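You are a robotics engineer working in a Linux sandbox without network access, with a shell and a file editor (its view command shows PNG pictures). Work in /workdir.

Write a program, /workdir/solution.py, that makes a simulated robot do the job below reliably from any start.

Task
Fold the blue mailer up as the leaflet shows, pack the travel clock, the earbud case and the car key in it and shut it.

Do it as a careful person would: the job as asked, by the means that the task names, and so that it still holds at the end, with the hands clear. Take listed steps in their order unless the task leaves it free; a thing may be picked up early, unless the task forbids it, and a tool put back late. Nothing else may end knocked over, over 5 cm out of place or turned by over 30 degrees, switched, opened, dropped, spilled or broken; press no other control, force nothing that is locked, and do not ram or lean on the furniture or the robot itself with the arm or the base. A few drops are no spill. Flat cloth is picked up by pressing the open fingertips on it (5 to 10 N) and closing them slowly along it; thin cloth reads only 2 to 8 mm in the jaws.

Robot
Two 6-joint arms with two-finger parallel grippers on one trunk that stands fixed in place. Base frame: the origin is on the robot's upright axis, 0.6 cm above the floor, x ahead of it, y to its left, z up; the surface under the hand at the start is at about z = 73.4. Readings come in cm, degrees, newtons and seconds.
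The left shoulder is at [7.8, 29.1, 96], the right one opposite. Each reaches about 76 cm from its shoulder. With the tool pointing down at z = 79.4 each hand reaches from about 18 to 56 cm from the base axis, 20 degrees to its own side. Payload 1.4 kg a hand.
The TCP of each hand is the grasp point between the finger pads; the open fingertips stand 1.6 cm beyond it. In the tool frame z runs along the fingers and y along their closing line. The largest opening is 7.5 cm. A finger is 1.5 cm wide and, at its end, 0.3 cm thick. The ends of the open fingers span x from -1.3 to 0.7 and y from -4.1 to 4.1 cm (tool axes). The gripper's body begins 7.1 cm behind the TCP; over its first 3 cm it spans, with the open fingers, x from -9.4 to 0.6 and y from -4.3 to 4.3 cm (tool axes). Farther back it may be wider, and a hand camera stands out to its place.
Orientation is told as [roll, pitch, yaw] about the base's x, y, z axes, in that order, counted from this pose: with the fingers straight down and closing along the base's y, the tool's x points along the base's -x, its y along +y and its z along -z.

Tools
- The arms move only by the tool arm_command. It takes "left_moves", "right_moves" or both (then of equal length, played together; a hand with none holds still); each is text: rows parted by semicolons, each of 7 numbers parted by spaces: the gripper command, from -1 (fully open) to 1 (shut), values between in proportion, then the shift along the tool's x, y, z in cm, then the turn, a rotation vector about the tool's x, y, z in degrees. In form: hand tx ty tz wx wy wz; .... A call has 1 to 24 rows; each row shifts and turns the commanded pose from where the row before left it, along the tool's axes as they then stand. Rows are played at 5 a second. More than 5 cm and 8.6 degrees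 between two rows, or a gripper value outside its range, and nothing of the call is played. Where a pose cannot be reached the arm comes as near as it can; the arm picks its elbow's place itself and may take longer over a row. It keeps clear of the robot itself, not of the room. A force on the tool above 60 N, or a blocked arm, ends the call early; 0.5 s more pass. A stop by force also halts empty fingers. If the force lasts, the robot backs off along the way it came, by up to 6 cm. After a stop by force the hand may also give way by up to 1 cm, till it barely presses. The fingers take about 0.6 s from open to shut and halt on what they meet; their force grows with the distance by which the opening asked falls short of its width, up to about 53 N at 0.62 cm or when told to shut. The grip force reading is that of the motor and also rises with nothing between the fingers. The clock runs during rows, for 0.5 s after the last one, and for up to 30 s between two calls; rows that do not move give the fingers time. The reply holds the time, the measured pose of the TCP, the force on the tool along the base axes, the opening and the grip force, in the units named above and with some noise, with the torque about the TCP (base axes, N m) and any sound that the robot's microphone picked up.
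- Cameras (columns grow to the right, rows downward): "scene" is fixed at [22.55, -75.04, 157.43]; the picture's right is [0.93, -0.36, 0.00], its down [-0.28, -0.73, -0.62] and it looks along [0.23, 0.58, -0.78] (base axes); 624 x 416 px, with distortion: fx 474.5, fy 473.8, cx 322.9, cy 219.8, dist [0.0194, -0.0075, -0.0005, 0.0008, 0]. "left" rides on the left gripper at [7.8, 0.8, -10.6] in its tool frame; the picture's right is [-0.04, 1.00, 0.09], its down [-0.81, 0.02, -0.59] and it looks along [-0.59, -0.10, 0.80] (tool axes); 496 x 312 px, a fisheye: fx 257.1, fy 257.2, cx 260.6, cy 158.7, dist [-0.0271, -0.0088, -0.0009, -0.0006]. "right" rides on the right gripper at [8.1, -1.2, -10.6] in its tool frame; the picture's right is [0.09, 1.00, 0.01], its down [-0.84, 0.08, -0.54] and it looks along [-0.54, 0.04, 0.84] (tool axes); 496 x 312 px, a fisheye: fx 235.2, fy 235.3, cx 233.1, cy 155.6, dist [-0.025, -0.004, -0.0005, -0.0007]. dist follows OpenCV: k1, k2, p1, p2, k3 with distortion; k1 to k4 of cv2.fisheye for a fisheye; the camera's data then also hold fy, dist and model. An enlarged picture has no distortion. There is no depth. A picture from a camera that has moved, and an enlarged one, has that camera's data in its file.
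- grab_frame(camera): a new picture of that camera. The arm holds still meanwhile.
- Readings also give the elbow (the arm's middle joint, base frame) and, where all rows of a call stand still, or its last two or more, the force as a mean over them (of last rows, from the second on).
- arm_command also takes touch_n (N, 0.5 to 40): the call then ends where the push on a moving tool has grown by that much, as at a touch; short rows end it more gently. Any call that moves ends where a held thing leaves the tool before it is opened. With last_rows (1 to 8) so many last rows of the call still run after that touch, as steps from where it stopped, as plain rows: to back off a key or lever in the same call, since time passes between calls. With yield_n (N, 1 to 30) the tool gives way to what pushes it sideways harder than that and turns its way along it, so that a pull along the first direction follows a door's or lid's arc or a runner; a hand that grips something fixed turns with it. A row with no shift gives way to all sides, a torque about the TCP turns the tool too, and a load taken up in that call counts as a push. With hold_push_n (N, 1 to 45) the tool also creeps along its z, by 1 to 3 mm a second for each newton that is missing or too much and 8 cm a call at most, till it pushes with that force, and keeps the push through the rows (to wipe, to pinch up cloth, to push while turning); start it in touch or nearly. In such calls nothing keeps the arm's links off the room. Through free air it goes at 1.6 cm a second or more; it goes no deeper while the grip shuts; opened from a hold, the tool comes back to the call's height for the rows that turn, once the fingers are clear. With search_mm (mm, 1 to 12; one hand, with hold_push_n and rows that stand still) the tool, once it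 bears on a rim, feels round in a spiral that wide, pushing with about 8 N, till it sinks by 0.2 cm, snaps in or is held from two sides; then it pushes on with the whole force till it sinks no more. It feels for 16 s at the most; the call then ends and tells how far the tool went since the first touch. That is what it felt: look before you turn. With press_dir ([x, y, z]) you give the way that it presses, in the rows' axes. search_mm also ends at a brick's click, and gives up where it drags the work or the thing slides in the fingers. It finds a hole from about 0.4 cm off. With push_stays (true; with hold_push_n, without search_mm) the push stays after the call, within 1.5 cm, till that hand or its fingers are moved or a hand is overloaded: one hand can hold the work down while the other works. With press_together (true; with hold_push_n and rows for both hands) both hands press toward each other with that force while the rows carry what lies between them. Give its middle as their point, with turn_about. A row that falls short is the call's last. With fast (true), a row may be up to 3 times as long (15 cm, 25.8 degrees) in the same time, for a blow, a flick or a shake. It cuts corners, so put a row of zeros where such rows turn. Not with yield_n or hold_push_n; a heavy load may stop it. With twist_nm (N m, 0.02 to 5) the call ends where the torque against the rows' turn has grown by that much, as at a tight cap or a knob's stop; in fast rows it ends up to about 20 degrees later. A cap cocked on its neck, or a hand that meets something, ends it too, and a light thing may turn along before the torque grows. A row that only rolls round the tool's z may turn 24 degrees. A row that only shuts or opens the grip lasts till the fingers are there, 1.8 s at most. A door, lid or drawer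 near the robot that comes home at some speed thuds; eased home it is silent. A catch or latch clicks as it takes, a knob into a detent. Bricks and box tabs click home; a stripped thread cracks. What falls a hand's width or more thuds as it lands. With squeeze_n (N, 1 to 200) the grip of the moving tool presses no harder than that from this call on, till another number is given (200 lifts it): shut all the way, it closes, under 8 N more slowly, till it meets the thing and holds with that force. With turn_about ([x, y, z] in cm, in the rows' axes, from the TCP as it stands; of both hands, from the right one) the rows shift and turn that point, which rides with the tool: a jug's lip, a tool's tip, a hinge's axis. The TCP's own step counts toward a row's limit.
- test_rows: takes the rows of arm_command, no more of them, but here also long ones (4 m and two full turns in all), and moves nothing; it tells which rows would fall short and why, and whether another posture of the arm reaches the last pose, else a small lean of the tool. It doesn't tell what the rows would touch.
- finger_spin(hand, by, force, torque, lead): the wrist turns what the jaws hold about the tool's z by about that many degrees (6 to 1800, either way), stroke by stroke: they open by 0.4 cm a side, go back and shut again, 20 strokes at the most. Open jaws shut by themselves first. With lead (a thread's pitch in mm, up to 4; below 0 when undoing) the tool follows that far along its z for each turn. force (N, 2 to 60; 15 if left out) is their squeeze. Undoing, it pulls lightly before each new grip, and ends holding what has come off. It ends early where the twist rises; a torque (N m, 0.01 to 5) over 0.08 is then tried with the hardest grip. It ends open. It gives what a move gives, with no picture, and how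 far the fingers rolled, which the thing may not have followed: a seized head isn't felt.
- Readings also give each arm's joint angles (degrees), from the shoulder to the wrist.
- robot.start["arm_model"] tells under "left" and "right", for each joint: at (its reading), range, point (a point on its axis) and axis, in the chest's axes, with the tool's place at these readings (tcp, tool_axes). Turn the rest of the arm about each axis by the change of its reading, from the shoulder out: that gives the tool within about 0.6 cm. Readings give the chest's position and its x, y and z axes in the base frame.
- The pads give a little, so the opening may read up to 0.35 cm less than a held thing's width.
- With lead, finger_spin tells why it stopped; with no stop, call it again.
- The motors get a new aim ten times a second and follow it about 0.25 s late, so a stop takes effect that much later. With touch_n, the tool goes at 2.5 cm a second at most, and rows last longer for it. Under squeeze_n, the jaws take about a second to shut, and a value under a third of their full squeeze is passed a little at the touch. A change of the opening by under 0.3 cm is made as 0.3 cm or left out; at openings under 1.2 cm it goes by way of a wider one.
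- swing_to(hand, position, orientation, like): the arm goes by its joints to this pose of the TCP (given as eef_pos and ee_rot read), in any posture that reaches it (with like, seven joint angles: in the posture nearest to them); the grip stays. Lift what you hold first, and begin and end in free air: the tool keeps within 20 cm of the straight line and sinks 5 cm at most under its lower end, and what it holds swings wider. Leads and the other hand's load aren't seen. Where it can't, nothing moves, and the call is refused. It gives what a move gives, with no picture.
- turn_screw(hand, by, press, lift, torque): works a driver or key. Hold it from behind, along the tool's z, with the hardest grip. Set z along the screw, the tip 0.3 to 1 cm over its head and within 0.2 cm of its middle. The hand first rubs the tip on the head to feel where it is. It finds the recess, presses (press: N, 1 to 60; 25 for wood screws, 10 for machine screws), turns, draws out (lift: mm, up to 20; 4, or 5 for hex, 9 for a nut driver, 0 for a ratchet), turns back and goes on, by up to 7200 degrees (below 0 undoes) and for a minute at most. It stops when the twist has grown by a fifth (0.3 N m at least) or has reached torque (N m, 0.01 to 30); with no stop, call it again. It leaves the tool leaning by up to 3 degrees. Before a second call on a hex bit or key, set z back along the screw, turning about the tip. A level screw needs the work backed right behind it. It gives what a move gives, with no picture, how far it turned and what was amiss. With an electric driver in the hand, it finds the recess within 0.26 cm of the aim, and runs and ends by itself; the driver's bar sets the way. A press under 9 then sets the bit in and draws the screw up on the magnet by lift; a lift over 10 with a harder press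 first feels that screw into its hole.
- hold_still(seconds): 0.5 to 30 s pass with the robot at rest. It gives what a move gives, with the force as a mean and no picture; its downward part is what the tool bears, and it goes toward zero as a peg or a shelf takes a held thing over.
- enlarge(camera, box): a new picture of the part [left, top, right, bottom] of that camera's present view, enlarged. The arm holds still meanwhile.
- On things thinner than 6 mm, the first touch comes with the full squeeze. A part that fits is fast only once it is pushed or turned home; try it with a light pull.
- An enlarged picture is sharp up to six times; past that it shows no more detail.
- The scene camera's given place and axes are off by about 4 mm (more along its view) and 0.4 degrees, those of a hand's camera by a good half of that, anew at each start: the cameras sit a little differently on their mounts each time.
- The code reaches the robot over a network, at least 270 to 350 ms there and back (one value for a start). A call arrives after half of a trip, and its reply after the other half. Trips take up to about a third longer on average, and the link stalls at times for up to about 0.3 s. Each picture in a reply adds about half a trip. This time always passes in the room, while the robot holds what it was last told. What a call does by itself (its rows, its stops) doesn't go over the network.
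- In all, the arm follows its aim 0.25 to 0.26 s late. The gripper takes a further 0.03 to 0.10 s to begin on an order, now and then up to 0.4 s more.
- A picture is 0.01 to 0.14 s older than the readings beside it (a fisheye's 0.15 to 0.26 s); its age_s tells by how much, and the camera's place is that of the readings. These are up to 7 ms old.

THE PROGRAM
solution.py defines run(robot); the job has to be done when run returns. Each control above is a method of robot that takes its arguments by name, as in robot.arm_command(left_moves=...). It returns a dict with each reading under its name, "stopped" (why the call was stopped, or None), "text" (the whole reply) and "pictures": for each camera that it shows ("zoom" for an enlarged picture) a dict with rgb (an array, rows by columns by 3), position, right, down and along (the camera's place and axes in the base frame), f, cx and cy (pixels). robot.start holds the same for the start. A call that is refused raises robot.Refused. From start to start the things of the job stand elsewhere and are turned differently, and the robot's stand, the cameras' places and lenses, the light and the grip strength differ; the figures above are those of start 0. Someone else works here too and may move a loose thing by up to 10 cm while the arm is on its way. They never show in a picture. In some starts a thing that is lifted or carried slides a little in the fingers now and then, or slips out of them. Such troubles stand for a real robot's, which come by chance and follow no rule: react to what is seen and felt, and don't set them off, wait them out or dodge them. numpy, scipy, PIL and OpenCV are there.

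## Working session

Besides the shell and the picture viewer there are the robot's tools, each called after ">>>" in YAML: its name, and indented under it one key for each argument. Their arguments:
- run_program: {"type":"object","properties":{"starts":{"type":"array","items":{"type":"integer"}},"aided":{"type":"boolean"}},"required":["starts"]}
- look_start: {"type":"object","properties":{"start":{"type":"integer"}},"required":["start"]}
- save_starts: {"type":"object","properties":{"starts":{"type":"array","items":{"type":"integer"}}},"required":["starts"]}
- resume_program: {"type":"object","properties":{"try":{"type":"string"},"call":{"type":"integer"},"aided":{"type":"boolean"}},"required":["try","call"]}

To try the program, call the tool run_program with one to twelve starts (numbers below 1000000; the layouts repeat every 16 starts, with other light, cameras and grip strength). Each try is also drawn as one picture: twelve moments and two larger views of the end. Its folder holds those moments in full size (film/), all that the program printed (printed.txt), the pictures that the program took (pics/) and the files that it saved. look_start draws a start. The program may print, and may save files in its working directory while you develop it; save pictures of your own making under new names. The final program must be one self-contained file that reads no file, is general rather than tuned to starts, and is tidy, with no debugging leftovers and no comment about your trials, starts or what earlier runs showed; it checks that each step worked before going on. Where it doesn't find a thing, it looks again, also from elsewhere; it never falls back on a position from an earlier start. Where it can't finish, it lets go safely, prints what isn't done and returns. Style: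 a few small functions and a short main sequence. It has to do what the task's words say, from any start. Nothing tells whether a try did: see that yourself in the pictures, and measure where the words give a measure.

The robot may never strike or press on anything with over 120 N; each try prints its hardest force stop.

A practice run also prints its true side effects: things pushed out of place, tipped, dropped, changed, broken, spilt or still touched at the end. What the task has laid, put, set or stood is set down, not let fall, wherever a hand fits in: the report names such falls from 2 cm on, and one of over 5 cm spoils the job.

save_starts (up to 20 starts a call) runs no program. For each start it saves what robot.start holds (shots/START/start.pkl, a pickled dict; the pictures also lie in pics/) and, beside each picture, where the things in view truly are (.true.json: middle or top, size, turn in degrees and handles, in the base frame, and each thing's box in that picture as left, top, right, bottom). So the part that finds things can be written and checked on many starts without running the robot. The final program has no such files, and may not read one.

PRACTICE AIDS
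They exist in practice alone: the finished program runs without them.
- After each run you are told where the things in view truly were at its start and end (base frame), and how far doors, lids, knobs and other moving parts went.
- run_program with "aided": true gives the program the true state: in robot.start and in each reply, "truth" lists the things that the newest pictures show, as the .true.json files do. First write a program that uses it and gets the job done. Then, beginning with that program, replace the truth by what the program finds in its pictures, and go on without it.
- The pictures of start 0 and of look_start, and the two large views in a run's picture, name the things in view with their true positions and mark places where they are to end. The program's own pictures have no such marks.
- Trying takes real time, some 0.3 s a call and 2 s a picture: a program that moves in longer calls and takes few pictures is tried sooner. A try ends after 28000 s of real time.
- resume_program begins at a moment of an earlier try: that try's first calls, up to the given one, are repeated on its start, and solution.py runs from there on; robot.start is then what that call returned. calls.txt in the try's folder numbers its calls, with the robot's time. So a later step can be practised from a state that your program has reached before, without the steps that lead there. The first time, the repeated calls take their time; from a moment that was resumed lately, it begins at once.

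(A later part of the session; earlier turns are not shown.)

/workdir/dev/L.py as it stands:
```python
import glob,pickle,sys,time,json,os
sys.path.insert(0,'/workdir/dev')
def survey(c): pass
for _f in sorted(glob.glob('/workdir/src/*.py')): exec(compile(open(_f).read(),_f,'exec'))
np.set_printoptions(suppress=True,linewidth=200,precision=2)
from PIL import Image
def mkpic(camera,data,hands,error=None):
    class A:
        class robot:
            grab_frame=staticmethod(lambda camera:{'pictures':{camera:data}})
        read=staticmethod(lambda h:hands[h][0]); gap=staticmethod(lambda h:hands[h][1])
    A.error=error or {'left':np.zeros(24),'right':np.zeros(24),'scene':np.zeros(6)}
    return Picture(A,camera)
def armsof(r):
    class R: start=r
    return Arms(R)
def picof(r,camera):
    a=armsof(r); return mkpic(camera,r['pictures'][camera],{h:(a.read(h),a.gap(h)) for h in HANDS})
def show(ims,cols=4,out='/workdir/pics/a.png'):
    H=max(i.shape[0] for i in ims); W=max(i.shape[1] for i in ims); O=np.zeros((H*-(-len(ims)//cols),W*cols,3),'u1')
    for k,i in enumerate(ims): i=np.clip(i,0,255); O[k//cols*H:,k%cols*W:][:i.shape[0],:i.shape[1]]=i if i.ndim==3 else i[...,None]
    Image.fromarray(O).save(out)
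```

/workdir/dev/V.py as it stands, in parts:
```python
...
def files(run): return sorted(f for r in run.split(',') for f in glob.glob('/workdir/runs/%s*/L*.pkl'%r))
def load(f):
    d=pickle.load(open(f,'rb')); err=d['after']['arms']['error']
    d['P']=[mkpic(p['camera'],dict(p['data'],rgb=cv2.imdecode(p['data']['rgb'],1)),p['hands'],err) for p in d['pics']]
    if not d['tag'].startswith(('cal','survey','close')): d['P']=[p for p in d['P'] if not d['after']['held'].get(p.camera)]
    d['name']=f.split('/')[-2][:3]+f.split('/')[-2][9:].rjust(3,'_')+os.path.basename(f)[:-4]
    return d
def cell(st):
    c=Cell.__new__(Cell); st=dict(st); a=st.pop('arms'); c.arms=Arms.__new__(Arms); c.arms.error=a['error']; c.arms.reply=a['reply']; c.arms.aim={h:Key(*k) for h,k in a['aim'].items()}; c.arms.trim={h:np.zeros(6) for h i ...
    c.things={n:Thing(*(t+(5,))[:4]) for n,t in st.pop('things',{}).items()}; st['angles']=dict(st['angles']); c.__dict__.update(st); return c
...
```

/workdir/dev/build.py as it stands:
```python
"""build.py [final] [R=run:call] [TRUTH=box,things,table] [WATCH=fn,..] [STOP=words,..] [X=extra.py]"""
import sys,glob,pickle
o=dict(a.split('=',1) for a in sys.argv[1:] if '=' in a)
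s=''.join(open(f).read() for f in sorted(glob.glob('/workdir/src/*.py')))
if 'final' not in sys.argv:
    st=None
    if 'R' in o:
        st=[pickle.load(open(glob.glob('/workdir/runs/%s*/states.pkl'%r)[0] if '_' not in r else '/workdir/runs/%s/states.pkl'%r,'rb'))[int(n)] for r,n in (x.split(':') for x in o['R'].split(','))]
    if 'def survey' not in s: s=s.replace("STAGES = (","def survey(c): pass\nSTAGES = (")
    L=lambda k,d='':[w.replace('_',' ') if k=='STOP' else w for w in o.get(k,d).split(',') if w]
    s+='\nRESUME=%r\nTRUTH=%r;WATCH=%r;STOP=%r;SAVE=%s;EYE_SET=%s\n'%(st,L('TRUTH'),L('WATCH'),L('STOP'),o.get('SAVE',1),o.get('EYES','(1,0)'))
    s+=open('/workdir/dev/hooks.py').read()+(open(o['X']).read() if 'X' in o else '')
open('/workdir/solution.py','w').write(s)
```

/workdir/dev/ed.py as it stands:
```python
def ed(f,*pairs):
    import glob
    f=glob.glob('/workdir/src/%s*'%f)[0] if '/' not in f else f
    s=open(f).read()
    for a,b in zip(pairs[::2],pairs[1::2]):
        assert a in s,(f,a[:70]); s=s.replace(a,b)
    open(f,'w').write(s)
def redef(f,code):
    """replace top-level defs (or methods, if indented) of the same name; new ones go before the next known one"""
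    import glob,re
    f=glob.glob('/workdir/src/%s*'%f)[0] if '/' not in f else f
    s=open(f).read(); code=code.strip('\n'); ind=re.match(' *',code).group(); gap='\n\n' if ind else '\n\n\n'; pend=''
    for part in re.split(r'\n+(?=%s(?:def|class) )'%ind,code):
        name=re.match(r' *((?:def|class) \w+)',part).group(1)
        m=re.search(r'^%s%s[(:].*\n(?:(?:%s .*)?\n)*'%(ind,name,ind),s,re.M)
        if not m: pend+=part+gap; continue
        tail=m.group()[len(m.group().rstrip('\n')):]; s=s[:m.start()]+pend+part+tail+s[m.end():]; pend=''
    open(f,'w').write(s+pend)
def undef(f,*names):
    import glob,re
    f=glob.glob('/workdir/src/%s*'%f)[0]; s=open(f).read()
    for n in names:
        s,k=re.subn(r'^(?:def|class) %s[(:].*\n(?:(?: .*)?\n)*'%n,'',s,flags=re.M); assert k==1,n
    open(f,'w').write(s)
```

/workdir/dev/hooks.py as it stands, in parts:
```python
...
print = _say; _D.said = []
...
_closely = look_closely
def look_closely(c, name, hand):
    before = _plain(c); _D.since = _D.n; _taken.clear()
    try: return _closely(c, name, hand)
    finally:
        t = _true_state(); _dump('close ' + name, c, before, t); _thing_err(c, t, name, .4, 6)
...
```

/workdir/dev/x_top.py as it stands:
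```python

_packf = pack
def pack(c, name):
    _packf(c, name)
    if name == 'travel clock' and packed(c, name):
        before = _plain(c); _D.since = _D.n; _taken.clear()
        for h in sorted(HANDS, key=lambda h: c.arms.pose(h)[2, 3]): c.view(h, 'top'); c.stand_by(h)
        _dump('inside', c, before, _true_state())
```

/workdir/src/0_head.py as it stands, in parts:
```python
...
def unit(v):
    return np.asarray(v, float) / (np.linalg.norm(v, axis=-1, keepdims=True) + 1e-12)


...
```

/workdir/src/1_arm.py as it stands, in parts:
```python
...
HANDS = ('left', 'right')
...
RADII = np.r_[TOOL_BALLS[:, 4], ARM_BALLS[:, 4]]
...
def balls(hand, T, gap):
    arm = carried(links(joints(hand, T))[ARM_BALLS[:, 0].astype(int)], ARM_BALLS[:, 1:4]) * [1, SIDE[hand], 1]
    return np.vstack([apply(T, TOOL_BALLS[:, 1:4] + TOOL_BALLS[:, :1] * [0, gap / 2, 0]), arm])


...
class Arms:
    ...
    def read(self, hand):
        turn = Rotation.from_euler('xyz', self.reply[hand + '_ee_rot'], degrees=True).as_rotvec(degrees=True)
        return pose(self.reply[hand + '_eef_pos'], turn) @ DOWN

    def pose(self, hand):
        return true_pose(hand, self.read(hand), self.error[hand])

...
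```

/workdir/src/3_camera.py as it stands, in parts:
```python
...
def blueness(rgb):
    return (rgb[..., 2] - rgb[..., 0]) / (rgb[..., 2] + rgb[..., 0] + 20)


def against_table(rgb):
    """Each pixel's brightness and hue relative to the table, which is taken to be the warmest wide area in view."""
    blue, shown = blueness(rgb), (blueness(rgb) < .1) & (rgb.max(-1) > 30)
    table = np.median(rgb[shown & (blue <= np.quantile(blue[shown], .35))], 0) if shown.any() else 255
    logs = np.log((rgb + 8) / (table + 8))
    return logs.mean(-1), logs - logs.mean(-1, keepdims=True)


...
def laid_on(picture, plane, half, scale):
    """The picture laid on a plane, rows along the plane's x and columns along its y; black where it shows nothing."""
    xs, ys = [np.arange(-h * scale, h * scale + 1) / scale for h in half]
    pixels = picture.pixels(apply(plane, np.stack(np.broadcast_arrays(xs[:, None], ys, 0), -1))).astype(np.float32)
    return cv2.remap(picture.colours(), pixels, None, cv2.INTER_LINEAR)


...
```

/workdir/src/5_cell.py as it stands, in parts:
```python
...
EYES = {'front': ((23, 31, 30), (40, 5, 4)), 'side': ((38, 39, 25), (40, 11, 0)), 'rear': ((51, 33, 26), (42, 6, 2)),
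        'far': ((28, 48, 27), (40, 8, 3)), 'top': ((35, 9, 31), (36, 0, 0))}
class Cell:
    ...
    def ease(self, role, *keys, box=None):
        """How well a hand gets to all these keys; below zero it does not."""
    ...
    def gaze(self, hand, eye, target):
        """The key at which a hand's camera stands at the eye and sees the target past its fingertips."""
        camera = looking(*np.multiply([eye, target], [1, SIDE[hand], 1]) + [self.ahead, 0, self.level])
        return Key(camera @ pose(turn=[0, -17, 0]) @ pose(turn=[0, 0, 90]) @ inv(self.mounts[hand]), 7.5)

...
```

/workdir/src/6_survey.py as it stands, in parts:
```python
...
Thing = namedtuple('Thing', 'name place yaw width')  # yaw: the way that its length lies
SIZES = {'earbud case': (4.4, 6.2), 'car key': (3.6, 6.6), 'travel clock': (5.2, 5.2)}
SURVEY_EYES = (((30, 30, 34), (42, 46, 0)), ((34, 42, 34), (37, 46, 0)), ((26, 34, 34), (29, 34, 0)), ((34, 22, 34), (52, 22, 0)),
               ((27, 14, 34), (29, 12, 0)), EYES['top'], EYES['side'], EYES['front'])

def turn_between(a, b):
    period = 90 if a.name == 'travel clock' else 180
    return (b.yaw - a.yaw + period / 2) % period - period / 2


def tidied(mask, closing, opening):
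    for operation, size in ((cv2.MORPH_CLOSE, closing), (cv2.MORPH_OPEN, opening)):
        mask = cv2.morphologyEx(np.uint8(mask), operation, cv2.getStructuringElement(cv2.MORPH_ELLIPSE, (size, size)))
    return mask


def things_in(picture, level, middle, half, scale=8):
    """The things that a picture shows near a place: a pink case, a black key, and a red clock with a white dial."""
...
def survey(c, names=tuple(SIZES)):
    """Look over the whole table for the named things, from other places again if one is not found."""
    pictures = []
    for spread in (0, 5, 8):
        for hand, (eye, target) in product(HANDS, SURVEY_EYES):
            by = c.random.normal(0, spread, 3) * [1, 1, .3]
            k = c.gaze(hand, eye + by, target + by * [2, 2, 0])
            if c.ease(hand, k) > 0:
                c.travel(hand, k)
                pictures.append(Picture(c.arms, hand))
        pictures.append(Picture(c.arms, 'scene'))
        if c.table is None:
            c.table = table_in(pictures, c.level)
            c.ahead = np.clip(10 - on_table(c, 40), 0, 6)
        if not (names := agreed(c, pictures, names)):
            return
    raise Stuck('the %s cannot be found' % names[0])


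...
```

```bash
cd /workdir/dev; python3 - <<'EOF'
from ed import *
ed('/workdir/dev/hooks.py',"def look_closely(c, name, hand):","def look_closely(c, name, *a):","_closely(c, name, hand)","_closely(c, name, *a)")
EOF
grep -h -E "^cal|ERR|!!" ../runs/074*/log.txt | cut -c1-130
cat > /tmp/a.py <<'EOF'
from V import *
import sys
rows={n:[] for n in SIZES}
for f in files('074,070'):
    if 'survey' not in f: continue
    d=load(f); c=cell(d['after']); T=d['truth']['things']; s=''
    al=[list(things_in(p,c.level,(42,0),(30,66))) for p in d['P'][:15]]
    for n in SIZES:
        ok=[any(t.name==n and np.linalg.norm(t.place-T[n][0][:2])<1.5 for t in a) for a in al]
        crops=[laid_on(p,pose([*T[n][0][:2],c.level+1.1]),(7,7),6) for p in d['P'][:15]]; vis=[(k[20:-20,20:-20].max(2)>0).all() for k in crops]
        s+=' %s %d/%d(%d)'%(n[-4:],sum(ok),sum(vis),sum(t.name==n for a in al for t in a)-sum(ok))
        if sum(ok)<3: rows[n].append([cv2.putText(np.uint8(255*(k/255)**.7),d['name'][3:6]+'+'*o,(0,10),0,.4,(0,255,0)) for k,o,v in zip(crops,ok,vis) if v][:10])
    print(d['name'][:6],len(d['P']),s)
R=[r for n in SIZES for r in rows[n]]
show([i for r in R for i in (r+[r[0]*0]*10)[:10]],20 if len(R)>10 else 10)
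EOF
OMP_NUM_THREADS=1 python3 - < /tmp/a.py
```

```text
cal [ 0.02  0.15 -0.23 -0.35] [ 0.2 -0.1 -0.3 -3.5 -0.8 -5.9] [-0.2  1.2 -0.7 -1.4 -0.8 -2.4] #96
   ERR earbud case [-0.6  2.4] -13
   ERR car key [-0.5  0.9] 4
cal [-0.36 -0.06 -0.07  0.21] [ 0.6  0.7 -0.4 -0.1  1.9  1.7] [ 0.3  0.3 -0.4 -1.  -0.  -2.6] #95
cal [-0.18  0.07 -0.01 -0.13] [-0.4  0.3  0.1  0.3 -1.4  1.8] [-0.6 -0.1 -0.5  0.4 -2.   1. ] #95
cal [ 0.2   0.07 -0.42 -0.07] [ 0.4  0.3  0.1 -6.4  0.2  1.2] [-0.4  0.2 -0.5  1.5 -0.9 -3.7] #95
cal [-0.7  -0.5   0.06 -0.16] [ 0.1  0.7 -0.5  0.3 -0.7  2. ] [-0.3  0.7 -0.2  4.2  1.  -3.8] #97
cal [-0.21 -0.01 -0.22  0.06] [-1.   1.2 -0.6  0.5 -3.2  0. ] [-0.   0.9 -1.   0.7 -0.5 -3.2] #94
cal [-0.69  0.26  0.06  0.42] [ 0.7  0.1 -0.1 -3.3  1.  -3.3] [ 0.2  1.  -0.6  3.2  0.8 -1.3] #96
   ERR car key [ 0.3 -1.7] -15
cal [-0.03  0.04 -0.26  0.51] [-0.7  0.3 -0.2  2.4  0.1 -1.9] [ 0.1  0.  -0.1  0.7 -0.5  0.3] #97
   ERR car key [-0.7 -1. ] 6
cal [-0.15  0.44 -0.42  0.02] [-0.3  0.5 -0.1  3.5  1.3  1.7] [ 0.5  0.8 -0.4 -1.6  0.6 -1. ] #95
cal [-0.16 -0.04 -0.53  0.26] [-0.2  0.7 -0.3  0.1  0.2  3. ] [ 0.7  0.1 -0.5  1.   2.2  0.1] #94
   ERR car key [-0.5 -1.5] -2
cal [ 0.37  0.12 -0.16  0.41] [-0.6  1.  -0.1  0.4 -0.2 -0.4] [-0.7  0.  -0.2  0.9 -2.2  2. ] #96
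cal [-0.18  0.11 -0.49 -0.1 ] [-0.6  0.4  0.   3.5 -0.2  0.3] [-0.5  1.3 -0.8 -3.1 -2.9 -0.1] #96
070__0 11  case 5/9(0)  key 2/6(0) lock 3/6(0)
070_14 10  case 5/6(0)  key 4/6(0) lock 2/6(0)
070__9 21  case 6/9(0)  key 1/5(1) lock 6/9(0)
074__1 9  case 0/4(2)  key 4/8(0) lock 2/6(0)
074_10 36  case 3/6(0)  key 0/5(1) lock 3/7(0)
074_11 12  case 4/6(0)  key 6/8(1) lock 7/10(0)
074_12 20  case 2/6(0)  key 3/6(0) lock 5/9(0)
074_13 18  case 4/5(1)  key 5/6(1) lock 2/7(0)
074__2 12  case 4/6(2)  key 4/9(1) lock 2/5(0)
074__3 11  case 3/5(0)  key 0/4(3) lock 4/8(0)
074__4 33  case 3/8(1)  key 0/5(0) lock 2/6(0)
074__5 29  case 6/10(0)  key 1/5(0) lock 4/7(0)
074__6 38  case 8/11(3)  key 0/6(0) lock 4/7(0)
074__7 11  case 7/9(1)  key 3/6(0) lock 5/9(0)
074__8 23  case 2/5(0)  key 4/6(0) lock 6/9(0)
```

View /workdir/pics/a.png

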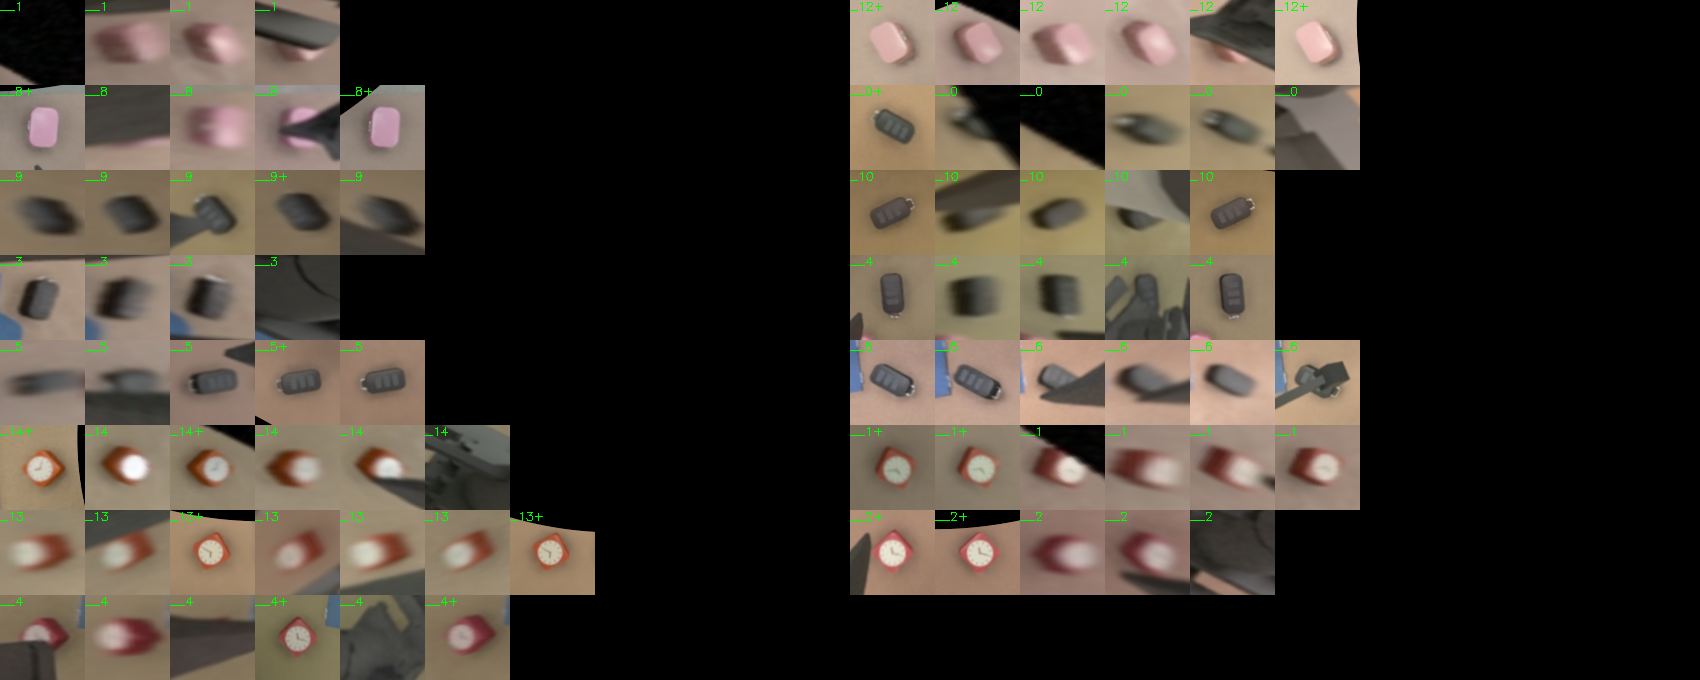

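```bash
cd /workdir/dev; cat > /tmp/a.py <<'EOF'
from V import *
out={n:[] for n in SIZES}
for f in files('074,070,072,073,064,067'):
    if 'survey' not in f and 'close' not in f: continue
    d=load(f); c=cell(d['after']); T=d['truth']['things']
    for p in d['P']:
        big=laid_on(p,pose([42,0,c.level+1.1]),(30,66),1); l,h=against_table(big); tab=np.median((np.log(big+8)-l[...,None]-h).reshape(-1,3),0)
        for n in T:
            P=T[n][0]; r=p.pose[:3,3]-P
            if r[2]<np.hypot(*r[:2])*.9 or not T[n][4]: continue
            k=laid_on(p,pose([*P[:2],c.level+1.4],[0,0,T[n][1]]),(6,5),4)
            if (k.max(2)==0).any(): continue
            L=np.log(k+8); ring=np.vstack([L[0],L[-1],L[:,0],L[:,-1]]); loc=np.median(ring,0)
            if np.abs(ring-loc).max(1).mean()>.08 or np.abs(loc-tab).max()>.5: continue
            ins=L[16:33,16:25].reshape(-1,3) if n!='travel clock' else L[[16,16,32,32],[12,28,12,28]]
            v=np.quantile(ins,.8 if n=='car key' else .5,0); a=v-loc; b=loc-tab
            out[n].append([int(d['name'][3:6].strip('_')),a.mean(),a[0]-a[1],a[2]-a[1],np.exp(v[0]-v[1]),np.exp(v[2]-v[1]),np.exp(loc[0]-loc[1]),np.exp(loc[2]-loc[1]),b.mean(),b[0]-b[1],b[2]-b[1]])
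print('   light dR-G dB-G | R/G B/G | table R/G B/G | local-global light R-G B-G')
for n,A in out.items():
    A=np.array(A); print(n,len(A),len(set(A[:,0]))); print(np.quantile(A[:,1:],[.02,.1,.5,.9,.98],0))
EOF
OMP_NUM_THREADS=1 python3 - < /tmp/a.py
```

```text
   light dR-G dB-G | R/G B/G | table R/G B/G | local-global light R-G B-G
earbud case 43 11
[[ 0.11  0.11  0.18  1.38  0.9   1.12  0.55 -0.08 -0.01 -0.  ]
 [ 0.15  0.12  0.21  1.43  0.94  1.14  0.63 -0.04 -0.01  0.  ]
 [ 0.36  0.19  0.43  1.48  1.09  1.21  0.75  0.02  0.    0.01]
 [ 0.46  0.38  0.5   1.72  1.21  1.3   0.86  0.12  0.01  0.03]
 [ 0.48  0.39  0.52  1.73  1.21  1.38  0.87  0.16  0.01  0.03]]
car key 27 10
[[-0.6  -0.31  0.11  0.92  0.94  1.11  0.64 -0.11 -0.02 -0.  ]
 [-0.59 -0.27  0.12  0.94  0.95  1.14  0.7  -0.04 -0.01 -0.  ]
 [-0.48 -0.21  0.23  0.99  1.    1.21  0.78  0.02 -0.01  0.01]
 [-0.39 -0.13  0.36  1.06  1.05  1.31  0.86  0.09  0.    0.03]
 [-0.38 -0.1   0.38  1.11  1.07  1.36  0.9   0.13  0.    0.06]]
travel clock 26 9
[[-0.45  0.36 -0.25  1.71  0.66  1.13  0.62 -0.06 -0.02 -0.  ]
 [-0.42  0.38 -0.19  1.85  0.72  1.14  0.67 -0.04 -0.01  0.  ]
 [-0.28  0.53 -0.03  2.07  0.79  1.22  0.8   0.05 -0.    0.01]
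 [-0.09  0.78  0.33  2.63  1.04  1.36  0.88  0.11  0.    0.03]
 [-0.07  0.85  0.48  2.94  1.06  1.4   0.93  0.12  0.01  0.03]]
```

```bash
cd /workdir/dev; cat > /tmp/e.py <<'EOF'
from ed import *
redef('6_','''
def things_in(picture, level, middle, half, scale=8):
    """The things that a picture shows near a place: a pink case, a black key, and a red clock with a white dial."""
    rgb = laid_on(picture, pose([*middle, level + 1.1]), half, scale)
    (light, hue), redness = against_table(rgb), (rgb[..., 0] + 8) / (rgb[..., 1] + 8)
    redder, cooler = hue[..., 0] - hue[..., 1], hue[..., 2] - hue[..., 0]
    red, grey = redder - light / 3 > .33, (cooler > .12) & (redness < 1.22) & (blueness(rgb) < .13)
    pink = (redder > .04) & (hue[..., 1] < -.05) & (light > -.3) & ~red
    masks = {'earbud case': tidied(pink, 3, 13), 'car key': tidied(grey & (light < -.22), 7, 15),
             'travel clock': tidied(red | grey & (light > 0), 7, 7)}
    unseen = cv2.dilate(np.uint8(rgb.max(2) == 0), np.ones((9, 9))) > 0
    for name, mask in masks.items():
        for outline in cv2.findContours(mask, cv2.RETR_EXTERNAL, cv2.CHAIN_APPROX_NONE)[0]:
            centre, sides, yaw = cv2.minAreaRect(np.float32(outline[:, 0, ::-1] / scale + middle - half))
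            off, slant = np.sort(sides) - SIZES[name], np.linalg.norm(picture.pose[:2, 3] - centre) / (picture.pose[2, 3] - level)
            if slant < 1.5 and off.min() > -1.1 and off.max() < 1.2 + slant and cv2.contourArea(outline) > .7 * np.prod(sides) * scale ** 2:
                within = cv2.drawContours(0 * mask, [outline], 0, 1, -1) > 0
                if not unseen[within].any() and (name != 'travel clock' or red[within].mean() > .1):
                    yield Thing(name, np.array(centre), yaw + 90 * (sides[1] > sides[0]), min(sides))
''')
EOF
python3 - < /tmp/e.py; cat > sb.py <<'EOF'
"""per-view detection bench"""
from V import *
ims=[]; E={n:[] for n in SIZES}
for f in files(sys.argv[1]):
    if not any(k in f for k in('survey','close','inside')): continue
    d=load(f); c=cell(d['after']); T=d['truth']['things']; s=''; P=d['P'][:16]; cl='survey' not in f
    names=[d['tag'][6:]] if 'close' in f else SIZES
    al=[list(things_in(p,c.level,*((T[names[0]][0][:2],(16,16)) if 'close' in f else ((42,0),(30,66))))) for p in P]
    for n in names:
        ok=[[t for t in a if t.name==n and np.linalg.norm(t.place-T[n][0][:2])<1.5] for a in al]
        E[n]+=[[cl,np.linalg.norm(o[0].place-T[n][0][:2]),abs(turn_between(o[0],o[0]._replace(yaw=T[n][1]))),o[0].width-min(T[n][3][:2])] for o in ok if o]
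        bad=sum(t.name==n for a in al for t in a)-sum(map(len,ok))
        if not cl or bad or not all(ok): s+=' %s %d(%d)'%(n[-4:],sum(map(len,ok)),bad)
        for p,o,a in zip(P,ok,al):
            r=p.pose[:3,3]-T[n][0]; k=laid_on(p,pose([*T[n][0][:2],c.level+1.1]),(7,7),6)
            if not o and (cl or r[2]>np.hypot(*r[:2]) and (k[15:-15,15:-15].max(2)>0).all() and (k.mean(2)>50).mean()>.6): ims.append(cv2.putText(np.uint8(255*(k/255)**.7),d['name'][3:6]+n[-3:]+'C'*cl,(0,10),0,.4,(0,255,0)))
            for t in a:
                if t.name==n and not any(t is x for x in o): ims.append(cv2.putText(np.uint8(255*(laid_on(p,pose([*t.place,c.level+1.1]),(7,7),6)/255)**.7),d['name'][3:6]+n[-3:],(0,10),0,.4,(255,0,0)))
    if s: print(d['name'][:14],s,end=' | ')
print()
for n,e in E.items():
    e=np.array(e); print(n,*[np.quantile(e[e[:,0]==k,1:],[.5,.9,1],0).T.round(1).tolist() for k in(0,1) if (e[:,0]==k).any()])
show(ims[:80],20)
EOF
OMP_NUM_THREADS=1 python3 sb.py 074,070,072,073,064 &
cat > /tmp/a.py <<'EOF'
from V import *
cs_=[cell(load(f)['after']) for f in files('074') if 'survey' in f]
for h,off in((32,12),(29,11),(29,14)):
  print(h,off,[[round(min(c.ease(hand,c.gaze(hand,(x,y,h),(x+off,y,0))) for c in cs_ for hand in HANDS),1).__float__() for x in(17,20,24,30,36,42)] for y in(12,29,46)])
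print([round(c.ahead,1).__float__() for c in cs_],[round(min(c.ease(hand,c.gaze(hand,*EYES[e])) for c in cs_ for hand in HANDS),1).__float__() for e in EYES])
EOF
OMP_NUM_THREADS=1 python3 - < /tmp/a.py; wait
```

```text
32 12 [[2.1, 1.9, 1.3, -0.1, -3.9, -8.6], [2.0, 2.1, 1.8, 0.9, -1.1, -7.0], [1.8, 1.6, 1.1, -0.3, -3.4, -8.5]]
29 11 [[3.9, 3.6, 3.0, 1.5, -1.0, -7.2], [2.3, 3.8, 3.6, 2.5, 0.7, -4.1], [3.5, 3.3, 2.7, 1.4, -1.2, -7.2]]
29 14 [[4.3, 4.1, 3.7, 2.4, 0.1, -6.5], [2.3, 4.4, 4.3, 3.4, 1.8, -3.1], [4.0, 3.8, 3.4, 2.2, -0.1, -6.5]]
[0.0, 0.0, 1.5, 0.0, 0.0, 0.0, 0.0, 0.0, 0.0, 0.0, 0.6, 0.0] [5.1, 2.8, -4.3, -1.6, -3.7]
064_14L001_sur  case 1(0)  key 4(0) lock 1(0) | 064__9L001_sur  case 3(0)  key 1(0) lock 1(0) | 070__0L001_sur  case 5(0)  key 2(2) lock 3(0) | 070_14L001_sur  case 4(1)  key 3(0) lock 2(0) | 070__9L001_sur  case 6(0)  key 0(0) lock 5(0) | 072__0L039_clo   key 0(0) | 074__1L001_sur  case 0(0)  key 6(0) lock 2(0) | 074_10L001_sur  case 3(0)  key 2(0) lock 3(0) | 074_11L001_sur  case 4(0)  key 4(1) lock 6(1) | 074_12L001_sur  case 3(0)  key 3(2) lock 6(0) | 074_13L001_sur  case 4(0)  key 5(0) lock 2(0) | 074__2L001_sur  case 3(0)  key 4(1) lock 2(0) | 074__3L001_sur  case 3(0)  key 1(0) lock 3(0) | 074__4L001_sur  case 4(0)  key 2(1) lock 2(0) | 074__5L001_sur  case 6(0)  key 3(0) lock 4(0) | 074__6L001_sur  case 7(0)  key 2(0) lock 4(0) | 074__7L001_sur  case 6(0)  key 3(0) lock 6(0) | 074__8L001_sur  case 2(0)  key 3(0) lock 6(0) | 
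earbud case [[0.4, 0.8, 1.5], [1.2, 3.9, 67.4], [0.6, 1.5, 2.5]] [[0.2, 0.7, 1.1], [0.7, 1.1, 1.6], [0.4, 0.4, 0.4]]
car key [[0.3, 0.5, 0.6], [1.1, 3.3, 15.0], [0.3, 0.6, 1.9]] [[0.4, 0.5, 0.5], [0.5, 1.5, 1.8], [0.5, 0.7, 0.7]]
travel clock [[0.2, 0.4, 1.3], [0.7, 2.4, 23.7], [0.4, 1.0, 1.5]] [[0.2, 0.2, 0.2], [0.9, 1.6, 1.7], [0.1, 0.3, 0.3]]
```

View /workdir/pics/a.png

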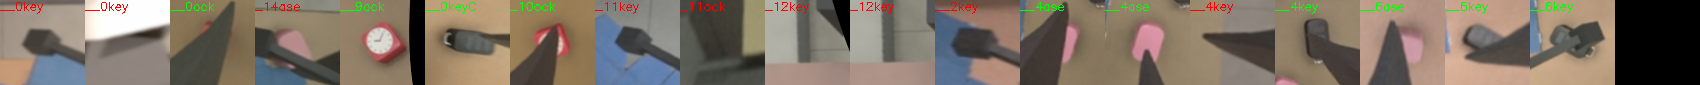

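```bash
cd /workdir/dev; cat > /tmp/e.py <<'EOF'
from ed import *
s=open('/workdir/src/6_survey.py').read(); a=s.index('SURVEY_EYES = '); b=s.index('\n\n\ndef turn_between')
open('/workdir/src/6_survey.py','w').write(s[:a]+"SURVEY_EYES = [EYES['top']] + [((x, y, 29), (x + 14, y, 0)) for y, x in product((12, 29, 46), (36, 27, 18))]"+s[b:])
ed('6_',"if c.ease(hand, k) > 0:","if c.ease(hand, k) > -4:",
"if not unseen[within].any() and (name","if not unseen[within].any() and picture.shows([*centre, level]) and (name")
redef('3_','''
    def shows(self, point):
        """Whether the line of sight to a point passes clear of both arms."""
        B = np.array([balls(hand, k.pose, k.gap) for hand, k in self.hands.items()]) - self.pose[:3, 3]
        ray = unit(point - self.pose[:3, 3])
        return not ((B @ ray > 3) & (np.linalg.norm(np.cross(B, ray), axis=2) < RADII + .3)).any()

    def colours(self, blur=.7):
        return cv2.GaussianBlur(self.data['rgb'].astype(np.float32), (0, 0), blur)
''')
EOF
python3 - < /tmp/e.py; export OMP_NUM_THREADS=1; python3 sb.py 074,070,072,073 | tr '|' '\n' | grep -E "\([1-9]|clo|\[" & python3 sv.py 074 | cut -c1-150; wait
```

```text
 072__0L039_clo   key 0(0) 
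 074_12L001_sur  case 3(0)  key 3(2) lock 6(0) 
 074__4L001_sur  case 4(0)  key 2(1) lock 2(0) 
earbud case [[0.4, 0.7, 1.5], [1.2, 3.6, 67.4], [0.6, 1.3, 2.1]] [[0.3, 0.9, 1.1], [0.8, 1.3, 1.6], [0.3, 0.4, 0.4]]
car key [[0.3, 0.5, 0.6], [0.9, 3.1, 15.0], [0.2, 0.6, 1.9]] [[0.4, 0.5, 0.5], [0.5, 1.5, 1.8], [0.5, 0.7, 0.7]]
travel clock [[0.2, 0.4, 1.3], [0.7, 2.4, 23.7], [0.4, 0.9, 1.5]] [[0.1, 0.2, 0.2], [0.9, 1.5, 1.7], [0.2, 0.3, 0.3]]
074__1L001_survey 9 1s ['earbud case'] [(0, 0), (6, 0), (2, 0)]  key [0.  0.2] 1 w-0.0 lock [-0.   0.5] 0 w0.5 edge 23
074_10L001_survey 36 4s [] [(10, 0), (3, 0), (6, 0)] case [-0.4 -0.8] -1 w0.3  key [ 0.  -0.1] -0 w-0.1 lock [0.2 0.1] 1 w0.4 edge 13
074_11L001_survey 12 1s [] [(4, 0), (4, 0), (6, 0)] case [ 0.2 -0.2] 2 w0.8  key [ 0.2 -0.2] 1 w0.7 lock [-0.2  0.2] 1 w0.6 edge 31
074_12L001_survey 20 2s [] [(4, 0), (4, 2), (7, 0)] case [ 0.  -0.4] 6 w0.2  key [-0.1 -0. ] 4 w0.4 lock [ 0.1 -0.1] 2 w-0.0 edge 16
074_13L001_survey 18 2s [] [(5, 0), (6, 0), (2, 0)] case [0.  0.3] 1 w0.3  key [0.2 0.1] -0 w0.1 lock [-0.2 -0.1] 0 w0.2 edge 21
074__2L001_survey 12 1s [] [(3, 0), (4, 0), (2, 0)] case [-0.2 -0.4] 2 w0.8  key [-0.1  0.3] -2 w0.3 lock [-0.2  0.2] 0 w0.3 edge 15
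074__3L001_survey 11 1s ['car key'] [(3, 0), (1, 0), (3, 0)] case [0.1 0.7] -1 w0.3 lock [0. 0.] 0 w0.9 edge 20
074__4L001_survey 33 4s [] [(9, 0), (7, 1), (10, 0)] case [0.1 0.1] 0 w1.2  key [-0.4  0. ] -1 w0.1 lock [-0.1  0. ] 0 w0.5 edge 17
074__5L001_survey 29 3s [] [(10, 0), (5, 0), (9, 0)] case [0.1 0.3] 2 w0.4  key [-0.   0.3] 1 w0.3 lock [-0.1  0.1] 1 w0.4 edge 22
074__6L001_survey 38 4s [] [(12, 0), (4, 1), (11, 0)] case [0.5 0.1] 1 w0.7  key [-0.1 -0.1] 1 w0.5 lock [-0. -0.] -0 w0.0 edge 16
074__7L001_survey 11 1s [] [(6, 0), (3, 0), (6, 0)] case [0.3 0.1] 1 w0.5  key [ 0.1 -0. ] 2 w1.1 lock [-0.1 -0.1] -2 w0.5 edge 31
074__8L001_survey 23 2s [] [(3, 0), (5, 0), (7, 0)] case [-0.   0.3] 2 w0.7  key [ 0.  -0.3] 2 w0.2 lock [ 0.  -0.1] 1 w0.3 edge 21
```

```bash
cd /workdir/dev; python3 build.py X=x_top.py; python3 -c "
import runpy; g=runpy.run_path('/workdir/solution.py')"
```

```text
(no output)
```

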